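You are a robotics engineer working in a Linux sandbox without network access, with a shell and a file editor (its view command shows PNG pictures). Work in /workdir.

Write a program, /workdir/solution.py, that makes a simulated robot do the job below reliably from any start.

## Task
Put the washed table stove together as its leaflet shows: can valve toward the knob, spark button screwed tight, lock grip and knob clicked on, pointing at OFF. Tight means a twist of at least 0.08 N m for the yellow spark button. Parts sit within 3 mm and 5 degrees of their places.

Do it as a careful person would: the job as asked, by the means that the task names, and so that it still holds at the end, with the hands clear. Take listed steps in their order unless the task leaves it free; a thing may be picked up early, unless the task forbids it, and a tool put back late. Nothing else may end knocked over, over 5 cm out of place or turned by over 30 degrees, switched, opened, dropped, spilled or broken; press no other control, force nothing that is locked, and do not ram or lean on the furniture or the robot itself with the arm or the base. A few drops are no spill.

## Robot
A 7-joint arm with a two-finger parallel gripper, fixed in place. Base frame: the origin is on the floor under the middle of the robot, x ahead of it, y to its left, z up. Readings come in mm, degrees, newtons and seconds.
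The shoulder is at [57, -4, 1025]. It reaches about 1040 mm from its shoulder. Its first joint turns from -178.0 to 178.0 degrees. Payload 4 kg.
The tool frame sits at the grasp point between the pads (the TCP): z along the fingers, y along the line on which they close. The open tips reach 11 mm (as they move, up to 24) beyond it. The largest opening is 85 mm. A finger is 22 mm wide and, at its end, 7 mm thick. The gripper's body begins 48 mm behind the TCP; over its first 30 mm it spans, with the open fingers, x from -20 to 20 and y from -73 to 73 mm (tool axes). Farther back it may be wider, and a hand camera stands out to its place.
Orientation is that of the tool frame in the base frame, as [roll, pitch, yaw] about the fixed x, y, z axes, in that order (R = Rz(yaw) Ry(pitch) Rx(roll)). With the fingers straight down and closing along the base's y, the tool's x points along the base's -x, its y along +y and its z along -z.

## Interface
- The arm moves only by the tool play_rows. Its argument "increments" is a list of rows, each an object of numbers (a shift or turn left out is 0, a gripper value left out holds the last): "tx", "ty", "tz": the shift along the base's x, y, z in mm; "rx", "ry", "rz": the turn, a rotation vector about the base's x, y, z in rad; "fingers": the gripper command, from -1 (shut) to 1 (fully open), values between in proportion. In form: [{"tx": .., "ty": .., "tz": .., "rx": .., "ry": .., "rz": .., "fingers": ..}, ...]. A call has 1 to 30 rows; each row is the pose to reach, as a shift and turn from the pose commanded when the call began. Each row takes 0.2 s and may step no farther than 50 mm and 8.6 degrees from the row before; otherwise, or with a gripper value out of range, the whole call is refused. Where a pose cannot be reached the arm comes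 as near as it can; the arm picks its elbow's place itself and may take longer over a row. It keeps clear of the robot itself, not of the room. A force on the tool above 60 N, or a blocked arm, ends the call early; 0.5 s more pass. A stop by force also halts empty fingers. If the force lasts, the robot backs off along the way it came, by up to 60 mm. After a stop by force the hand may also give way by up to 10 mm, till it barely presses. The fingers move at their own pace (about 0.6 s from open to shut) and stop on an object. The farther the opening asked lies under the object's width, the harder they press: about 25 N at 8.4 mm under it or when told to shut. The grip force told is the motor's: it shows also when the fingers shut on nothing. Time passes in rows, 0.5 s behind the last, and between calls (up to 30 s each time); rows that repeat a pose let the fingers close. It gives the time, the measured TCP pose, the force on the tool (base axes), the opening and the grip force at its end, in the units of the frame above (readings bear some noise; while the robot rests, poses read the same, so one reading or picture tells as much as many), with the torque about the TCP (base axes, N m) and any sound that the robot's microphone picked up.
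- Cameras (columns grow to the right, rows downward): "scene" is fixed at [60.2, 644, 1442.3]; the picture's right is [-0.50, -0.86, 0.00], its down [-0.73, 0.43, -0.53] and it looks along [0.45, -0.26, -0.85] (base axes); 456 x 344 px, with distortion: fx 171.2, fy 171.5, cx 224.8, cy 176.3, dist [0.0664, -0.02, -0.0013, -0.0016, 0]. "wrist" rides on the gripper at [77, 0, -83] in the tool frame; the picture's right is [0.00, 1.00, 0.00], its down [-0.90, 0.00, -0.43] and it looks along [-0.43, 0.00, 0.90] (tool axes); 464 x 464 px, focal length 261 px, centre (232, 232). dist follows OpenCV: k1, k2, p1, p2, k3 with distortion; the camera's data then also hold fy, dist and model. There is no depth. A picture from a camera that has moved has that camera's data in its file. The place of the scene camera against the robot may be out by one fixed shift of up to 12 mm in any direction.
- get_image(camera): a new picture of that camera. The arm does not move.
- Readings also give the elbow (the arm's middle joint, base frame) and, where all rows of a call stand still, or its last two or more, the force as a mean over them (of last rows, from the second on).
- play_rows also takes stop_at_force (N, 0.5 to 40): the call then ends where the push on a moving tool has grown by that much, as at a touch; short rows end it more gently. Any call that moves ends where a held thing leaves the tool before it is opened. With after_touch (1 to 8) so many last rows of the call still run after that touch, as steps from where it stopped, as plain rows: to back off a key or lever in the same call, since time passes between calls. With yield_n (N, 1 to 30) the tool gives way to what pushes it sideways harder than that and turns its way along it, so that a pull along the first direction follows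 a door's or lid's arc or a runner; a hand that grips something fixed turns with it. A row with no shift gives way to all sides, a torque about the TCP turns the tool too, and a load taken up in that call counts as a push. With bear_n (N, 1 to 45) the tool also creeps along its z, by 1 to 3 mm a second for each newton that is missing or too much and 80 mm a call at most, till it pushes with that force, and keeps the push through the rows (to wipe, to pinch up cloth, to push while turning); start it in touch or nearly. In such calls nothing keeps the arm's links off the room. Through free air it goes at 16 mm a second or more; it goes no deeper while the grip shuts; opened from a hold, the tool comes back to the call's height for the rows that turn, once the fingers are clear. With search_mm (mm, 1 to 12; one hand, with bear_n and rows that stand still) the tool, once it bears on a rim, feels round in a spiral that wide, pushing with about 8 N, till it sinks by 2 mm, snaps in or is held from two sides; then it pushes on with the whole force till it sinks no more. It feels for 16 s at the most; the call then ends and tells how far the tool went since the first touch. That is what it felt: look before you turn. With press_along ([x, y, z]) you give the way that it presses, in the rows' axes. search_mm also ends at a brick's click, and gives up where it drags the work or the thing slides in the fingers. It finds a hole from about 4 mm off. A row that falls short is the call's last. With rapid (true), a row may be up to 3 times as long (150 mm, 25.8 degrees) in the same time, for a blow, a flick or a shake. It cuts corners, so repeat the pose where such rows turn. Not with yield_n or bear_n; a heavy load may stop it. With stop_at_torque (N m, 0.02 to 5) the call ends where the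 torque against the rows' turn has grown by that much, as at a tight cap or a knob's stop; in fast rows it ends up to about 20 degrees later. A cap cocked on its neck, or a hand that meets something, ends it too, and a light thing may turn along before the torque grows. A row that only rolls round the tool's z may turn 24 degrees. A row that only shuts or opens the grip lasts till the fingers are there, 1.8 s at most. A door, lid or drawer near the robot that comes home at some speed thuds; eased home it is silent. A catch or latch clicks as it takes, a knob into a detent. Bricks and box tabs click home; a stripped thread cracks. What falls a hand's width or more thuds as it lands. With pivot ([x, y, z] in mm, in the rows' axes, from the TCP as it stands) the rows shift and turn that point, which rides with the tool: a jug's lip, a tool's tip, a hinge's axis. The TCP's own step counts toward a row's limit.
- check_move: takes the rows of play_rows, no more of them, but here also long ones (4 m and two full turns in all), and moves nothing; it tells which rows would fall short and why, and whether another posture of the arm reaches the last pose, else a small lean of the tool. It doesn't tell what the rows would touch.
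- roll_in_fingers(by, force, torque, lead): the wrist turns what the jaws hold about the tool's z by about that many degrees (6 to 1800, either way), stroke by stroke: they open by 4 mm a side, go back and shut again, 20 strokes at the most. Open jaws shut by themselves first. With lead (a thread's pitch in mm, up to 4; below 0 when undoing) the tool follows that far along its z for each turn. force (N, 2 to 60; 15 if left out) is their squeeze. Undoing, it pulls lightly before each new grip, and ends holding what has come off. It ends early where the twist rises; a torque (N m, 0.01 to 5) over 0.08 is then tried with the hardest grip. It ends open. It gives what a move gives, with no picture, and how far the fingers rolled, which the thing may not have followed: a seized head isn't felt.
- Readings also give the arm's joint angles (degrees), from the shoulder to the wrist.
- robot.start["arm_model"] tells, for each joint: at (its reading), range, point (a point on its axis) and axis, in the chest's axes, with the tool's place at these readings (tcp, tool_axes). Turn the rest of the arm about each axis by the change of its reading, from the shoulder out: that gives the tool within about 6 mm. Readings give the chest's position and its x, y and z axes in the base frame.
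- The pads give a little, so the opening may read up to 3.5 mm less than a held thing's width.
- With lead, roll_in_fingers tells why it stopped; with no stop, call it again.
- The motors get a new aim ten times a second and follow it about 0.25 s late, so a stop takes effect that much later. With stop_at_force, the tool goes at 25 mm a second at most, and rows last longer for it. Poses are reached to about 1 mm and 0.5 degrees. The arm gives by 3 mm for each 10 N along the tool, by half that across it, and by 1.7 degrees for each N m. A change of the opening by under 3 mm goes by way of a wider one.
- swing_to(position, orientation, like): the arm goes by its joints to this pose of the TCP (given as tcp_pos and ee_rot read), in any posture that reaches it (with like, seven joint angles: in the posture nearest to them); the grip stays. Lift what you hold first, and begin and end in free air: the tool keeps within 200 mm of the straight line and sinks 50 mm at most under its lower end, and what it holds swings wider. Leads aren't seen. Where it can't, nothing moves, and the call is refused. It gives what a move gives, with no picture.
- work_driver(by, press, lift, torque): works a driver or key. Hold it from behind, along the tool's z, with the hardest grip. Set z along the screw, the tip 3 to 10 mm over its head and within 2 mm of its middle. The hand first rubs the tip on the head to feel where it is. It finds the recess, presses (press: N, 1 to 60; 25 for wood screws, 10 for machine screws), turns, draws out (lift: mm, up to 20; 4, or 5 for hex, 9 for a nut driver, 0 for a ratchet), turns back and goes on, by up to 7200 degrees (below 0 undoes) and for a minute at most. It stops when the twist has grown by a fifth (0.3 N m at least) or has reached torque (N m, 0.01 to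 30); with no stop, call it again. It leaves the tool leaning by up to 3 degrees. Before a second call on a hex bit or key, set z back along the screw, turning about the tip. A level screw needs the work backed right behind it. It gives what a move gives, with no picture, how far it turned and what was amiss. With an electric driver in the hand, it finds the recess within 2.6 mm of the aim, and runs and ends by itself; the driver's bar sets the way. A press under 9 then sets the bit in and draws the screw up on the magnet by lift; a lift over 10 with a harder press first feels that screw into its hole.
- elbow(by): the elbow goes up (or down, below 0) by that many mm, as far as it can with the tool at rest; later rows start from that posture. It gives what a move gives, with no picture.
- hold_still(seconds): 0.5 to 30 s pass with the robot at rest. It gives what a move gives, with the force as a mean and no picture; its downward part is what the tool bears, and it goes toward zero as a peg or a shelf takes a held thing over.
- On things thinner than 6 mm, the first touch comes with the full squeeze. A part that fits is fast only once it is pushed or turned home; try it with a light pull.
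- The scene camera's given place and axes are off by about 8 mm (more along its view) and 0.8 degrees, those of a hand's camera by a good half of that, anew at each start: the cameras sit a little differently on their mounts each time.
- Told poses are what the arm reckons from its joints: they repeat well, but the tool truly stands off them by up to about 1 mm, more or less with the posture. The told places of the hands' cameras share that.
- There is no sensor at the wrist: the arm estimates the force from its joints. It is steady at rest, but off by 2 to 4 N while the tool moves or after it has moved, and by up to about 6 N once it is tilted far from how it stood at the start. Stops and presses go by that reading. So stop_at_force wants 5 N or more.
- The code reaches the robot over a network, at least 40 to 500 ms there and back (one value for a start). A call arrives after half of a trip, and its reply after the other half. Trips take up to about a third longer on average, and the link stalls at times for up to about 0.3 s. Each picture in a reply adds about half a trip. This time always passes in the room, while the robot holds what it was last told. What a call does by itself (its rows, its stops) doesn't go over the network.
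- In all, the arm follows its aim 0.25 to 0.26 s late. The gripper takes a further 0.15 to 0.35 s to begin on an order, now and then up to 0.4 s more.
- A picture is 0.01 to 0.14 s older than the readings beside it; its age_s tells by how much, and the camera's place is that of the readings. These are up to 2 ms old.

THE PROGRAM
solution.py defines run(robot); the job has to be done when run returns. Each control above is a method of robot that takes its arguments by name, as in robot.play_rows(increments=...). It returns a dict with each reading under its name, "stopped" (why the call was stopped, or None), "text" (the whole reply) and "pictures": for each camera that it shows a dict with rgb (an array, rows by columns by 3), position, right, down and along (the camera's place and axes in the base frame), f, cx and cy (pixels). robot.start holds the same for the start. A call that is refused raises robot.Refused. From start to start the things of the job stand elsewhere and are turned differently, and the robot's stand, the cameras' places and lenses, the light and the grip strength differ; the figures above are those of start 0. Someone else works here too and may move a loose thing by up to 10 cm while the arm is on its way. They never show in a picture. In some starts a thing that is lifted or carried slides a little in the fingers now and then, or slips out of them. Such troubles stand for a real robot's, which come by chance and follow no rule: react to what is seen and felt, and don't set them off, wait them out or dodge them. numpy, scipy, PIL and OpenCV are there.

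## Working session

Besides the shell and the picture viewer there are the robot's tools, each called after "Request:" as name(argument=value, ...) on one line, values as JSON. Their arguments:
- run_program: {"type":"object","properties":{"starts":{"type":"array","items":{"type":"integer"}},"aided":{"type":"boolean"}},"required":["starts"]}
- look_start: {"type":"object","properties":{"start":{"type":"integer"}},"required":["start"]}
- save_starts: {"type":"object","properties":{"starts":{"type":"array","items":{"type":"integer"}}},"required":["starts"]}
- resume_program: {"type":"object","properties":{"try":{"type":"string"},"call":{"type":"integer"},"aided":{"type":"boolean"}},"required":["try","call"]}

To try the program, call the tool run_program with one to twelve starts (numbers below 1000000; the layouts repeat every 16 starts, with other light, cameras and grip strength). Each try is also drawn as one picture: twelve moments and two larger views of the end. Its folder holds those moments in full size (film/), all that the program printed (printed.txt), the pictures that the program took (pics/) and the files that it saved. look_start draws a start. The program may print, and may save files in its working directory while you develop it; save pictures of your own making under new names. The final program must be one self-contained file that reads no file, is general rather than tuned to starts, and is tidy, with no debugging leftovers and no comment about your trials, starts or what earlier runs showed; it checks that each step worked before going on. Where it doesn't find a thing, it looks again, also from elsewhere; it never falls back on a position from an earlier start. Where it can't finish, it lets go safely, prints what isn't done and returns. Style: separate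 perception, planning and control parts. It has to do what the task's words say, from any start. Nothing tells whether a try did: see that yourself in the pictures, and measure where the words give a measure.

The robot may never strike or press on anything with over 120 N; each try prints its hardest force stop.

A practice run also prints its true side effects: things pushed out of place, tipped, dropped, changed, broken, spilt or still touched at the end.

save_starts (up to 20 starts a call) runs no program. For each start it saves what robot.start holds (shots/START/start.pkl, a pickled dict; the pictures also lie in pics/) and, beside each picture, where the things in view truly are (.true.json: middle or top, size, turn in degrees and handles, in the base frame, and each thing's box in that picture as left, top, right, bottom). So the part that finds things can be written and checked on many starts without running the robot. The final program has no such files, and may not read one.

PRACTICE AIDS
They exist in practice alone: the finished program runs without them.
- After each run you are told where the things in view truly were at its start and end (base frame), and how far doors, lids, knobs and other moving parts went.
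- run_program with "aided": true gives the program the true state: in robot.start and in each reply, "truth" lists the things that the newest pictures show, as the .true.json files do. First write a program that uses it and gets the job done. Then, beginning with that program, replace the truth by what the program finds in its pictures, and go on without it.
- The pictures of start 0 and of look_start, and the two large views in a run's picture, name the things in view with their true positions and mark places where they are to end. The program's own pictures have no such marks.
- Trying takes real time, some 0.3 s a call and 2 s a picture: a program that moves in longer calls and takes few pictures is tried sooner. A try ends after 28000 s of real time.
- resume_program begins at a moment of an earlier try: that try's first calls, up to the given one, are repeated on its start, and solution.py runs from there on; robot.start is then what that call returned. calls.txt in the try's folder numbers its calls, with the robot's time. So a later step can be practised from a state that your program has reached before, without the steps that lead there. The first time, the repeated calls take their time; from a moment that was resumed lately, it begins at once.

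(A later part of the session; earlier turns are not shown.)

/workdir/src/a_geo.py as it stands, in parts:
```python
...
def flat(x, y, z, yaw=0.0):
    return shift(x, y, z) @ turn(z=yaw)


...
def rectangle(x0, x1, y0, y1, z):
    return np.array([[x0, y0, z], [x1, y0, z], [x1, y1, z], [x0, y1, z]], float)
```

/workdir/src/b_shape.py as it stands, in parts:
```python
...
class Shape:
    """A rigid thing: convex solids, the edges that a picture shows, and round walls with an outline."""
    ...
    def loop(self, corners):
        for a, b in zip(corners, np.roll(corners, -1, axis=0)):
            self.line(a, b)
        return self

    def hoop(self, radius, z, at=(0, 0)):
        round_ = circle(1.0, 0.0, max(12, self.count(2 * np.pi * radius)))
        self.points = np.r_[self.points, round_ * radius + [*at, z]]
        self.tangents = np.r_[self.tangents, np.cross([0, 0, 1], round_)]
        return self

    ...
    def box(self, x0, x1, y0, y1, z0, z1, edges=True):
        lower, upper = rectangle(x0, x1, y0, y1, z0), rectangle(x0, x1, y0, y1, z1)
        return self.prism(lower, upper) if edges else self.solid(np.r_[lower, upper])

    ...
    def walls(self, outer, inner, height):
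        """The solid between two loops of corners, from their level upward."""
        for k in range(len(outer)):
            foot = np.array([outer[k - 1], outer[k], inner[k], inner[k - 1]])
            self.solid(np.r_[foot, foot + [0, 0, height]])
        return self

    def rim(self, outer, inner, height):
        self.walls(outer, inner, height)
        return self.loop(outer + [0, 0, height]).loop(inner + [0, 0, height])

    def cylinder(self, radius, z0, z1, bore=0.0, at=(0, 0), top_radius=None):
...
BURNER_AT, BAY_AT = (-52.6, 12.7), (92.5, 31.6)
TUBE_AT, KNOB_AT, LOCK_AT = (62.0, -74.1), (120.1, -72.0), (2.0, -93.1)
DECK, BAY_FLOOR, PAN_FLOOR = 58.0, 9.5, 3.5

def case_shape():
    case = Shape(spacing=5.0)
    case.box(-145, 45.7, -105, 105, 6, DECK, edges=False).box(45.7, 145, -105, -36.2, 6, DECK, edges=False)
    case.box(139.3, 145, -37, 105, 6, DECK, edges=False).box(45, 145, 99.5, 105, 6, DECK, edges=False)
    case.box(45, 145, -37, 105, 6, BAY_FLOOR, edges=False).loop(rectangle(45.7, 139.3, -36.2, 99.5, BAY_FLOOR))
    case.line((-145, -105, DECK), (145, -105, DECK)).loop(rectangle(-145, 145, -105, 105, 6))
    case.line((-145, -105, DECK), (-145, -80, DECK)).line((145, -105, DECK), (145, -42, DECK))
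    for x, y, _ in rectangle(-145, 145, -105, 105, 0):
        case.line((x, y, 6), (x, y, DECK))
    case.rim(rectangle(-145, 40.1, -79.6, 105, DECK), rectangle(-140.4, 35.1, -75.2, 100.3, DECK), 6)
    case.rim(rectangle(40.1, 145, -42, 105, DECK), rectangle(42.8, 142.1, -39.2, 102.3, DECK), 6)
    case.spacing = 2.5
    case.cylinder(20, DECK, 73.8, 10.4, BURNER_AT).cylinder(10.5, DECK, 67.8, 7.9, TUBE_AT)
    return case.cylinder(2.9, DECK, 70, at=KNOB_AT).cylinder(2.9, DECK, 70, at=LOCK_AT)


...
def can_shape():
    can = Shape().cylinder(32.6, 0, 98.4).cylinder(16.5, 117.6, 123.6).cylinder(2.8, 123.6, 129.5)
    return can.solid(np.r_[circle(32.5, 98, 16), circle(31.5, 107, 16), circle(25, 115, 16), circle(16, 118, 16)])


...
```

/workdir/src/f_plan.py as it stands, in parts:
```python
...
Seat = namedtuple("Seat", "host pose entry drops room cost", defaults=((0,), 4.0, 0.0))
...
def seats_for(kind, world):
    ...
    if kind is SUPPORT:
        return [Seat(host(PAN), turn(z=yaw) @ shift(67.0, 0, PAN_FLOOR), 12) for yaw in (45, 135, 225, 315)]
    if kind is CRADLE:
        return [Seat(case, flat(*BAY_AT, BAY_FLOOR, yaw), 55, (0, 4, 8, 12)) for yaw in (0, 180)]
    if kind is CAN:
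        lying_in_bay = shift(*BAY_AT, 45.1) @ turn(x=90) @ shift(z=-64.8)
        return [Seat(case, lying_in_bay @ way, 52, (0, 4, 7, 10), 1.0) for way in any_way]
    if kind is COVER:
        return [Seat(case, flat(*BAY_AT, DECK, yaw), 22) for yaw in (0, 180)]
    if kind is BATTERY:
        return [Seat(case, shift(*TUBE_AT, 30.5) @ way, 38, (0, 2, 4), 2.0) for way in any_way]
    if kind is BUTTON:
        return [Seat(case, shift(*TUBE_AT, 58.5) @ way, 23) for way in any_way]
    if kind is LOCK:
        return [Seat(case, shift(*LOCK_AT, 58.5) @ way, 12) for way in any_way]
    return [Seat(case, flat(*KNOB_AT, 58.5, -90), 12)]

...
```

View /workdir/tmp/v.png

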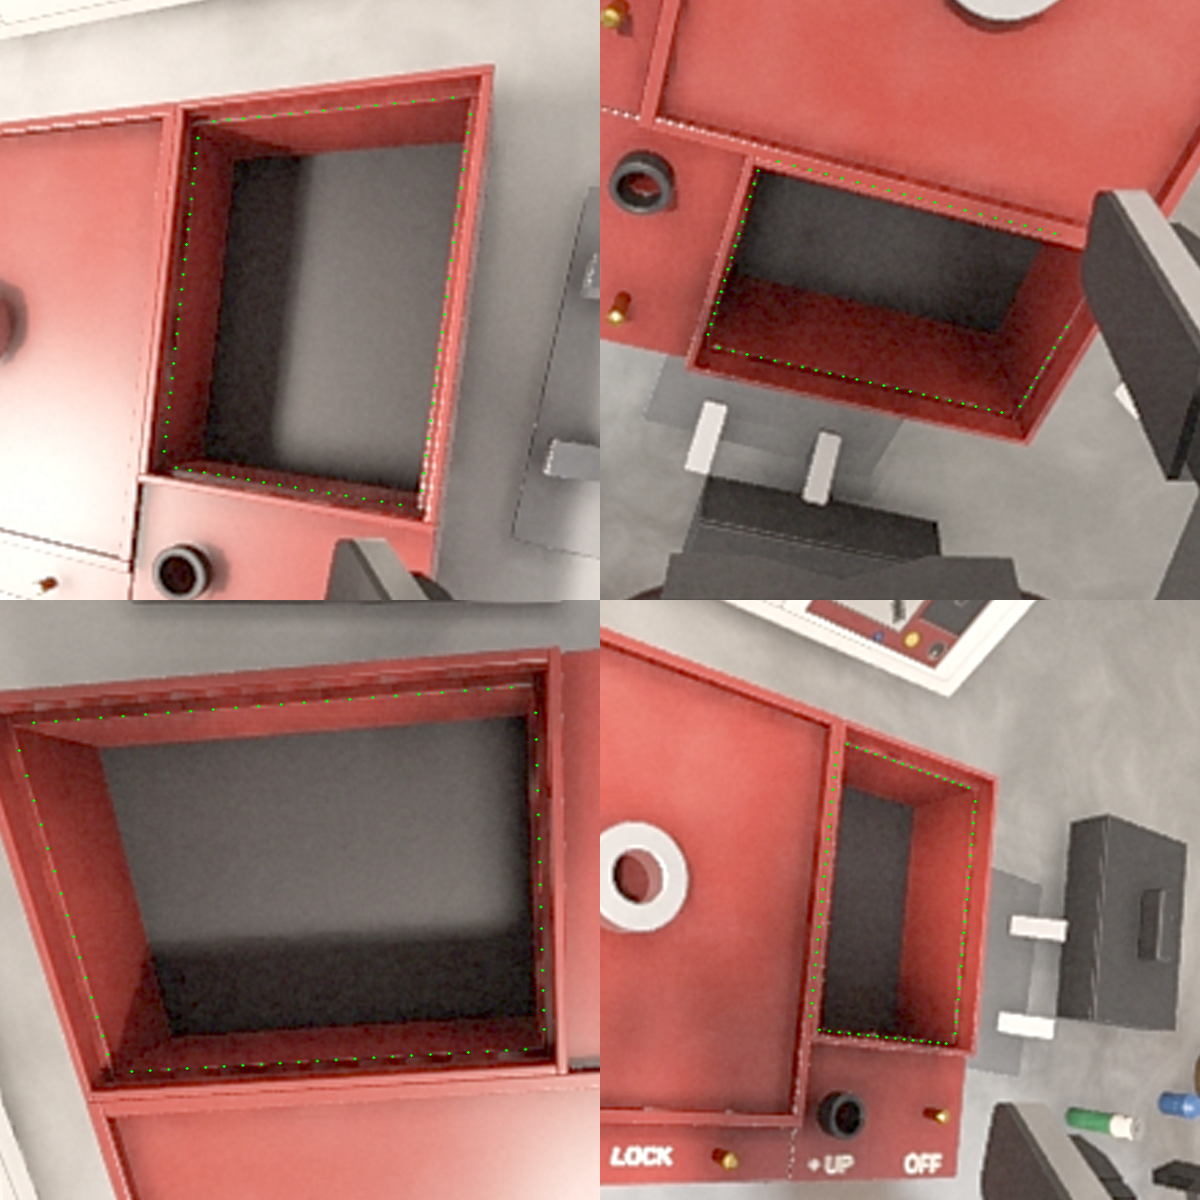

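```bash
cd /workdir
python - <<'E'
import re
p='/workdir/src/b_shape.py'; s=open(p).read()
s=s.replace("DECK, BAY_FLOOR, PAN_FLOOR = 58.0, 9.5, 3.5","DECK, LEDGE, BAY_FLOOR, PAN_FLOOR = 58.0, 54.0, 9.5, 3.5")
s=s.replace("""    case.box(-145, 45.7, -105, 105, 6, DECK, edges=False).box(45.7, 145, -105, -36.2, 6, DECK, edges=False)
    case.box(139.3, 145, -37, 105, 6, DECK, edges=False).box(45, 145, 99.5, 105, 6, DECK, edges=False)
    case.box(45, 145, -37, 105, 6, BAY_FLOOR, edges=False).loop(rectangle(45.7, 139.3, -36.2, 99.5, BAY_FLOOR))
""","""    case.box(-145, 42.8, -105, 105, 6, DECK, edges=False).box(42, 145, -105, -39.2, 6, DECK, edges=False)
    case.walls(rectangle(40.1, 145, -42, 105, 6), rectangle(45.7, 139.3, -36.2, 99.5, 6), LEDGE - 6)
    case.box(45, 145, -37, 105, 6, BAY_FLOOR, edges=False).loop(rectangle(45.7, 139.3, -36.2, 99.5, BAY_FLOOR))
""")
s=s.replace("case.rim(rectangle(40.1, 145, -42, 105, DECK), rectangle(42.8, 142.1, -39.2, 102.3, DECK), 6)","case.rim(rectangle(40.1, 145, -42, 105, LEDGE), rectangle(42.8, 142.1, -39.2, 102.3, LEDGE), 10)")
s=s.replace("""    can = Shape().cylinder(32.6, 0, 98.4).cylinder(16.5, 117.6, 123.6).cylinder(2.8, 123.6, 129.5)
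""","""    can = Shape().cylinder(32.7, 0, 98.4).hoop(32.7, 4.4).hoop(32.7, 20.3)
    can.cylinder(16.5, 117.6, 123.6).cylinder(2.8, 123.6, 129.5)
""")
open(p,'w').write(s)
p='/workdir/src/f_plan.py'; s=open(p).read()
s=s.replace("Seat(case, flat(*BAY_AT, DECK, yaw), 22)","Seat(case, flat(*BAY_AT, LEDGE, yaw), 26)")
open(p,'w').write(s)
E
awk '/^STEP 4/,/^STEP 5/' runs/016_start4/log.txt | cut -c1-150;  awk '/^STEP 11/,0' runs/016_start4/log.txt | cut -c1-230 | grep -v -E "play_[0-9]+ .*q3=-?[0-9]+ *$"; grep -n -B3 "False 0.1" runs/016_start4/log.txt | cut -c1-120
```

```text
STEP 4 calls 110
PLAN pot support 0.25 tilt 20 width 11.5 drop 0 
 #111 play_30 t=219 z=910.6 F=[ 2.9 -1.6  0.4] w=29.1/0.0 q3=-27  
 #112 play_10 t=222 z=910.6 F=[ 0.9 -1.4  0.5] w=29.1/0.1 q3=-42  
 #113 swing t=224 z=910.7 F=[ 2.6 -0.8 -0.7] w=29.1/0.1 q3=0  
 #114 pic 41
   refit pot support True 0.68 [-0.1 -0.1  0.   0.   0.   0.4] err [ 0.4 -0.9 -0.1] tilt 0
 #115 play_5 t=227 z=825.5 F=[ 0.1 -0.9  1.4] w=29.1/0.1 q3=-1  
 #116 pic 42
   refit pot support True 0.67 [ 0.  -0.7  0.   0.   0.   0.1] err [ 0.5 -0.2 -0.1] tilt 0
 #117 play_2 t=228 z=820.3 F=[0.7 0.  1.5] w=29.1/0.0 q3=-1  
 #118 play_8 t=230 z=790.5 F=[ 2.6 -3.   1.4] w=29.1/0.1 q3=-1  
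 #119 play_3 t=232 z=790.9 F=[ 2.8 -3.   1.4] w=12.0/34.3 q3=-1  
 #120 pic 43
   refit pot support True 0.57 [ 0.  -0.1 -0.   0.  -0.  -0.1] err [ 0.5 -0.1 -0.1] tilt 0
   held off [-0.5  0.3 -0.2 -0.3  0.1  0.1]
 #121 play_9 t=235 z=935.4 F=[ 0.5 -2.2  0.6] w=12.0/35.1 q3=0  
 #122 play_16 t=239 z=934.9 F=[ 0.2 -0.7  2.2] w=12.0/34.5 q3=18  
 #123 pic 44
   slid [ 1.4 -0.1 -1.4 -0.  -0.5 -0. ] 0.64 0.64
   shown 168
   refit stove case True 0.65 [-0.1  0.2  0.   0.   0.   0.1] err [0.7 0.3 2.8] tilt 0
   refit drip pan True 0.91 [ 0. -0. -0. -0.  0. -0.] err [ 0.3 -0.1 -0.2] tilt 0
 #124 play_4 t=241 z=875.6 F=[ 2.2 -1.2  0.1] w=12.0/34.7 q3=16  
 #125 pic 45
   slid [0.  0.  0.  0.  0.1 0. ] 0.6 0.63
   shown 294
   refit stove case True 0.74 [-0.   0.3  0.   0.   0.   0. ] err [0.9 0.3 2.8] tilt 0
   refit drip pan True 0.89 [ 0.1 -0.  -0.   0.  -0.   0. ] err [ 0.6 -0.1 -0.2] tilt 0
 #126 play_2 t=243 z=866.1 F=[ 0.6 -1.7  0.8] w=12.0/35.1 q3=16  
 #127 play_12 t=246 z=852.6 F=[-1.  -4.1  5.4] w=12.0/34.7 q3=17  
 #128 pic 46
   slid [-0. -0. -0. -0.  0. -0.] 0.58 0.53
   HOP (0, 0) False [ 0.5 -0.4  2.2  0.1  0.1  0.4] 2.2
 #129 play_3 t=249 z=852.6 F=[ 0.4 -2.4  1.4] w=15.9/0.1 q3=17  
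 #130 play_7 t=251 z=906.5 F=[-0.6 -1.4  2.4] w=15.9/0.1 q3=18  
 #131 play_3 t=253 z=906.7 F=[-0.3 -0.9  2. ] w=85.2/0.1 q3=18  
 #132 pic 47
   refit stove case True 0.72 [-0.1  0.1  0.   0.   0.   0. ] err [0.7 0.3 2.8] tilt 0
   refit pot support True 0.54 [-0.1 -0.  -0.   0.  -0.   0.7] err [-0.1 -0.4 -0.8] tilt 0
   rests [-0.1 -0.  -0.   0.  -0.   0.7] [0.1 0.7] []
STEP 5 calls 132
STEP 11 calls 291
PLAN battery 0.0 tilt 0 width 14 drop 0 
 #293 swing t=551 z=888.6 F=[ 0.8 -1.4  0.6] w=32.1/0.0 q3=-2  
 #294 pic 101
   refit battery True 0.85 [-0.3  0.3  0.   0.   0.   0. ] err [-0.2  0.3 -0.4] tilt 0
 #296 pic 102
   refit battery True 0.83 [-0.4  0.4  0.   0.   0.   0. ] err [-0.1  0.9 -0.4] tilt 0
 #300 pic 103
   refit battery True 0.69 [ 0.   0.1  0.   0.  -0.  -0. ] err [-0.   1.  -0.4] tilt 0
   held off [ 0.1  0.4  0.1 -0.1 -0.  -0.2]
 #303 pic 104
   slid [ 1.   0.1 -1.4 -0.3 -2.4 -0. ] 0.84 0.84
   shown 281
   refit stove case True 0.83 [-0.2 -0.   0.   0.   0.  -0. ] err [0.3 0.4 2.8] tilt 0
 #305 pic 105
   slid [-0.  -0.  -0.   0.   0.1 -0. ] 0.82 0.83
   shown 536
   refit stove case True 0.85 [-0.2 -0.1  0.   0.   0.  -0. ] err [0.3 0.3 2.8] tilt 0
 #307 play_30 t=573 z=834.8 F=[ 0.3 -2.5  3.5] w=14.1/34.4 q3=-4 stopped in row 30: the force on the tool changed by as much  
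 #308 pic 106
   slid [-0. -0. -0. -0.  0. -0.] 0.55 0.55
   HOP (0, 0) True [-0.7  0.2  1.3 -0.2  0.1  0.1] 1.3
 #312 pic 107
   refit stove case True 0.84 [ 0.  -0.1  0.   0.   0.  -0. ] err [0.5 0.1 2.8] tilt 0
   refit battery False 0.22 [0. 0. 0. 0. 0. 0.] err [ 0.4 -0.6  0.1] tilt 0
   rests [ 0. -0.  0.  0.  0.  0.] [0. 0.] []
STEP 12 calls 312
PLAN spark button 0.0 tilt 0 width 27.6 drop 0 
 #314 pic 108
   refit spark button True 0.81 [-0.2  0.4  0.   0.   0.   0. ] err [ 0.4 -0.1  0.4] tilt 0
 #316 pic 109
   refit spark button True 0.75 [-0.  0.  0.  0.  0.  0.] err [ 0.4 -0.1  0.4] tilt 0
 #320 pic 110
   refit spark button True 0.6 [ 0.3  0.2  0.  -0.  -0.   0. ] err [-0.3 -0.1 -0.6] tilt 0
   held off [-0.4  0.5 -0.3  0.3 -0.2  0. ]
 #323 pic 111
   slid [ 0.6  0.  -1.9  0.  -2.   0. ] 0.8 0.8
   shown 239
   refit stove case True 0.86 [-0.5 -0.1  0.   0.   0.   0. ] err [0.1 0.4 2.8] tilt 0
 #325 pic 112
   slid [ 0.2 -0.   0.  -0.  -0.2 -0. ] 0.78 0.82
   shown 472
   refit stove case True 0.87 [-0.4 -0.1  0.   0.   0.   0. ] err [0.2 0.4 2.8] tilt 0
 #327 play_20 t=604 z=841.8 F=[-0.4 -2.3  1. ] w=27.9/33.9 q3=-6 stopped in row 17: the force on the tool changed by as much  
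 #328 pic 113
   slid [ 0.2  0.   0.  -0.  -0.3 -0. ] 0.82 0.84
   HOP (0, 0) True [ 0.1 -0.   7.7  0.4 -0.6 -0. ] 7.8
 #331 roll_ t=660 z=842.2 F=[ 2.5 -3.  -0.4] w=41.7/0.1 q3=34  {'fingers rolled': '800.0', 'strokes': '5'}
 #334 roll_ t=702 z=841.2 F=[ 1.1 -1.4  0.5] w=41.7/0.0 q3=2 the twist at the wrist rose to the torque asked for {'fingers rolled': '281.0', 'strokes': '4'}
 #337 roll_ t=717 z=843.4 F=[ 0.8 -2.7  1.3] w=40.8/0.1 q3=3 the twist at the wrist rose to the torque asked for {'fingers rolled': '2.0', 'strokes': '2'}
 #341 pic 114
   refit stove case True 0.69 [ 0.2  0.   0.   0.   0.  -0. ] err [ 0.6 -0.1  2.8] tilt 0
   refit spark button False 0.34 [0. 0. 0. 0. 0. 0.] err [ 0.6  0.2 -0.1] tilt 0
   rests [-0.  0.  0.  0.  0. -0.] [0. 0.] []
STEP 13 calls 341
PLAN lock grip 0.06 tilt 10 width 19.6 drop 0 
 #343 swing t=734 z=888.1 F=[ 1.9 -1.3  2.5] w=37.5/0.1 q3=-1  
 #344 pic 115
   refit lock grip True 0.62 [-0.2  0.1  0.   0.   0.   0. ] err [0.5 0.3 0.2] tilt 0
 #346 pic 116
   refit lock grip True 0.51 [0.6 0.  0.  0.  0.  0. ] err [ 1.  -0.1  0.2] tilt 0
 #350 pic 117
   refit lock grip False 0.4 [0. 0. 0. 0. 0. 0.] err [-0.  -1.1 -0.8] tilt 2
   held off [ 0.4 -0.7  0.7 -0.2  0.1 -0.2]
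 #353 pic 118
   slid [-0.  0. -0.  0.  0. -0.] 0.35 0.43
   shown 184
   refit stove case True 0.81 [0.1 0.3 0.  0.  0.  0. ] err [0.9 0.  2.8] tilt 0
 #355 pic 119
   slid [ 0.9  0.4 -1.   0.1 -2.2 -0. ] 0.52 0.52
   shown 327
   refit stove case True 0.86 [0.2 0.2 0.  0.  0.  0. ] err [ 1.  -0.1  2.8] tilt 0
 #357 play_15 t=756 z=831.2 F=[-1.8  0.   0.7] w=19.5/35.3 q3=16 stopped in row 14: the force on the tool changed by as much  {'heard': 'snap'}
 #358 pic 120
   slid [-0.4  0.3 -0.5  0.1 -1.1  0. ] 0.53 0.53
   HOP (0, 0) True [ 0.9 -0.4  1.  -0.3 -1.3  0.1] 1.2
 #362 pic 121
   refit stove case True 0.82 [0.1 0.  0.  0.  0.  0. ] err [ 0.7 -0.1  2.8] tilt 0
   refit lock grip True 0.67 [ 0.3  0.3  0.   0.  -0.1 -0. ] err [ 0.1 -0.7 -0.3] tilt 0
   rests [ 0.3  0.3  0.   0.  -0.1 -0. ] [0.5 0.1] ['snap']
STEP 14 calls 362
PLAN gas knob 0.0 tilt 0 width 34 drop 0 
 #364 swing t=769 z=885.7 F=[-0.2 -1.9  1. ] w=52.5/0.1 q3=0  
 #365 pic 122
   refit gas knob True 0.83 [-0.3  0.1  0.   0.   0.   0.8] err [-0.1 -0.8  0.1] tilt 0
 #367 pic 123
   refit gas knob True 0.73 [0.4 0.  0.  0.  0.  1. ] err [-0.5 -0.7  0.1] tilt 0
 #371 pic 124
   refit gas knob True 0.53 [ 0.1  0.6  0.  -0.  -0.   0.1] err [-0.8 -0.2 -0.9] tilt 0
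   held off [-0.2  0.3 -0.   0.2 -0.3 -0.1]
 #374 pic 125
   slid [-0.1  0.  -0.   0.  -0.1 -0. ] 0.67 0.66
   shown 96
   refit stove case True 0.67 [ 0. -0.  0.  0.  0. -0.] err [ 0.7 -0.1  2.8] tilt 0
 #376 pic 126
   slid [-0.2  0.  -0.   0.   0.1 -0. ] 0.64 0.67
   shown 137
   refit stove case True 0.66 [-0. -0.  0.  0.  0. -0.] err [ 0.7 -0.1  2.8] tilt 0
 #378 play_15 t=791 z=825.3 F=[-1.6 -2.6  3.1] w=33.3/35.1 q3=-15 stopped in row 15: the force on the tool changed by as much  {'heard': 'snap'}
 #379 pic 127
   slid [-0.1  0.  -0.   0.  -0.1 -0. ] 0.59 0.58
   HOP (0, 0) True [ 1.   0.1 -0.3 -0.  -0.3  0.1] -0.2
 #383 pic 128
   refit stove case True 0.71 [ 0.1 -0.1  0.   0.   0.  -0. ] err [ 0.7 -0.3  2.8] tilt 0
   refit gas knob True 0.69 [ 0.4  0.3  0.   0.   0.  -0.1] err [ 0.2 -1.  -0.3] tilt 0
   rests [ 0.4  0.3  0.   0.   0.  -0.1] [0.5 0.1] ['snap']
cpu 32.536630938
299- #172 play_3 t=324 z=904.9 F=[ 0.9 -0.6  1.6] w=85.2/0.2 q3=5  
300- #173 pic 61
301-   refit stove case True 0.78 [ 0.1  0.1  0.   0.   0.  -0. ] err [0.6 0.2 2.8] tilt 0
302:   refit pot support False 0.18 [0. 0. 0. 0. 0. 0.] err [ 1.5 -0.7 -0.7] tilt 0
```

```bash
cd /workdir && awk '/^STEP 0/,/^STEP 1/' runs/016_start4/log.txt | grep -E "pic|slid|HOP|refit|shown" | cut -c1-120; cd tmp && OMP_NUM_THREADS=1 timeout 100 python o.py 016_start4 16,17,61,107,114,116 3 430 && echo ok
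```

```text
 #27 pic 13
   refit drip pan True 0.8 [ 0.5  0.1  0.   0.   0.  -0. ] err [-0.3  0.1 -0.2] tilt 0
 #29 pic 14
   refit drip pan True 0.82 [0.2 0.1 0.  0.  0.  0.1] err [-0.1  0.1 -0.2] tilt 0
 #33 pic 15
   refit drip pan True 0.8 [0.1 0.7 0.  0.1 0.  0.1] err [ 0.4 -0.5 -0.2] tilt 0
 #36 pic 16
   slid [ 0.3 -0.   0.1  0.1 -0.2 -0.1] 0.84 0.84
   shown 48
   refit stove case True 0.69 [ 0.  0.  0.  0.  0. -0.] err [0.2 0.3 2.8] tilt 0
 #38 pic 17
   slid [-0.  -0.  -0.1 -0.   0.4  0. ] 0.82 0.84
   shown 145
   refit stove case True 0.6 [ 0.   0.1  0.   0.   0.  -0. ] err [0.3 0.3 2.8] tilt 0
 #41 pic 18
   slid [-0.2 -0.  -0.1 -0.   0.2  0.1] 0.83 0.87
   HOP (0, 0) False [ 0.4  0.7  0.2  0.3  0.2 -0.1] 1.0
 #45 pic 19
   refit stove case True 0.5 [0.2 0.2 0.  0.  0.  0. ] err [0.4 0.2 2.8] tilt 0
   refit drip pan True 0.89 [-0.2  0.   0.  -0.1 -0.1 -0.3] err [ 0.3 -0.2 -0.2] tilt 0
ok
```

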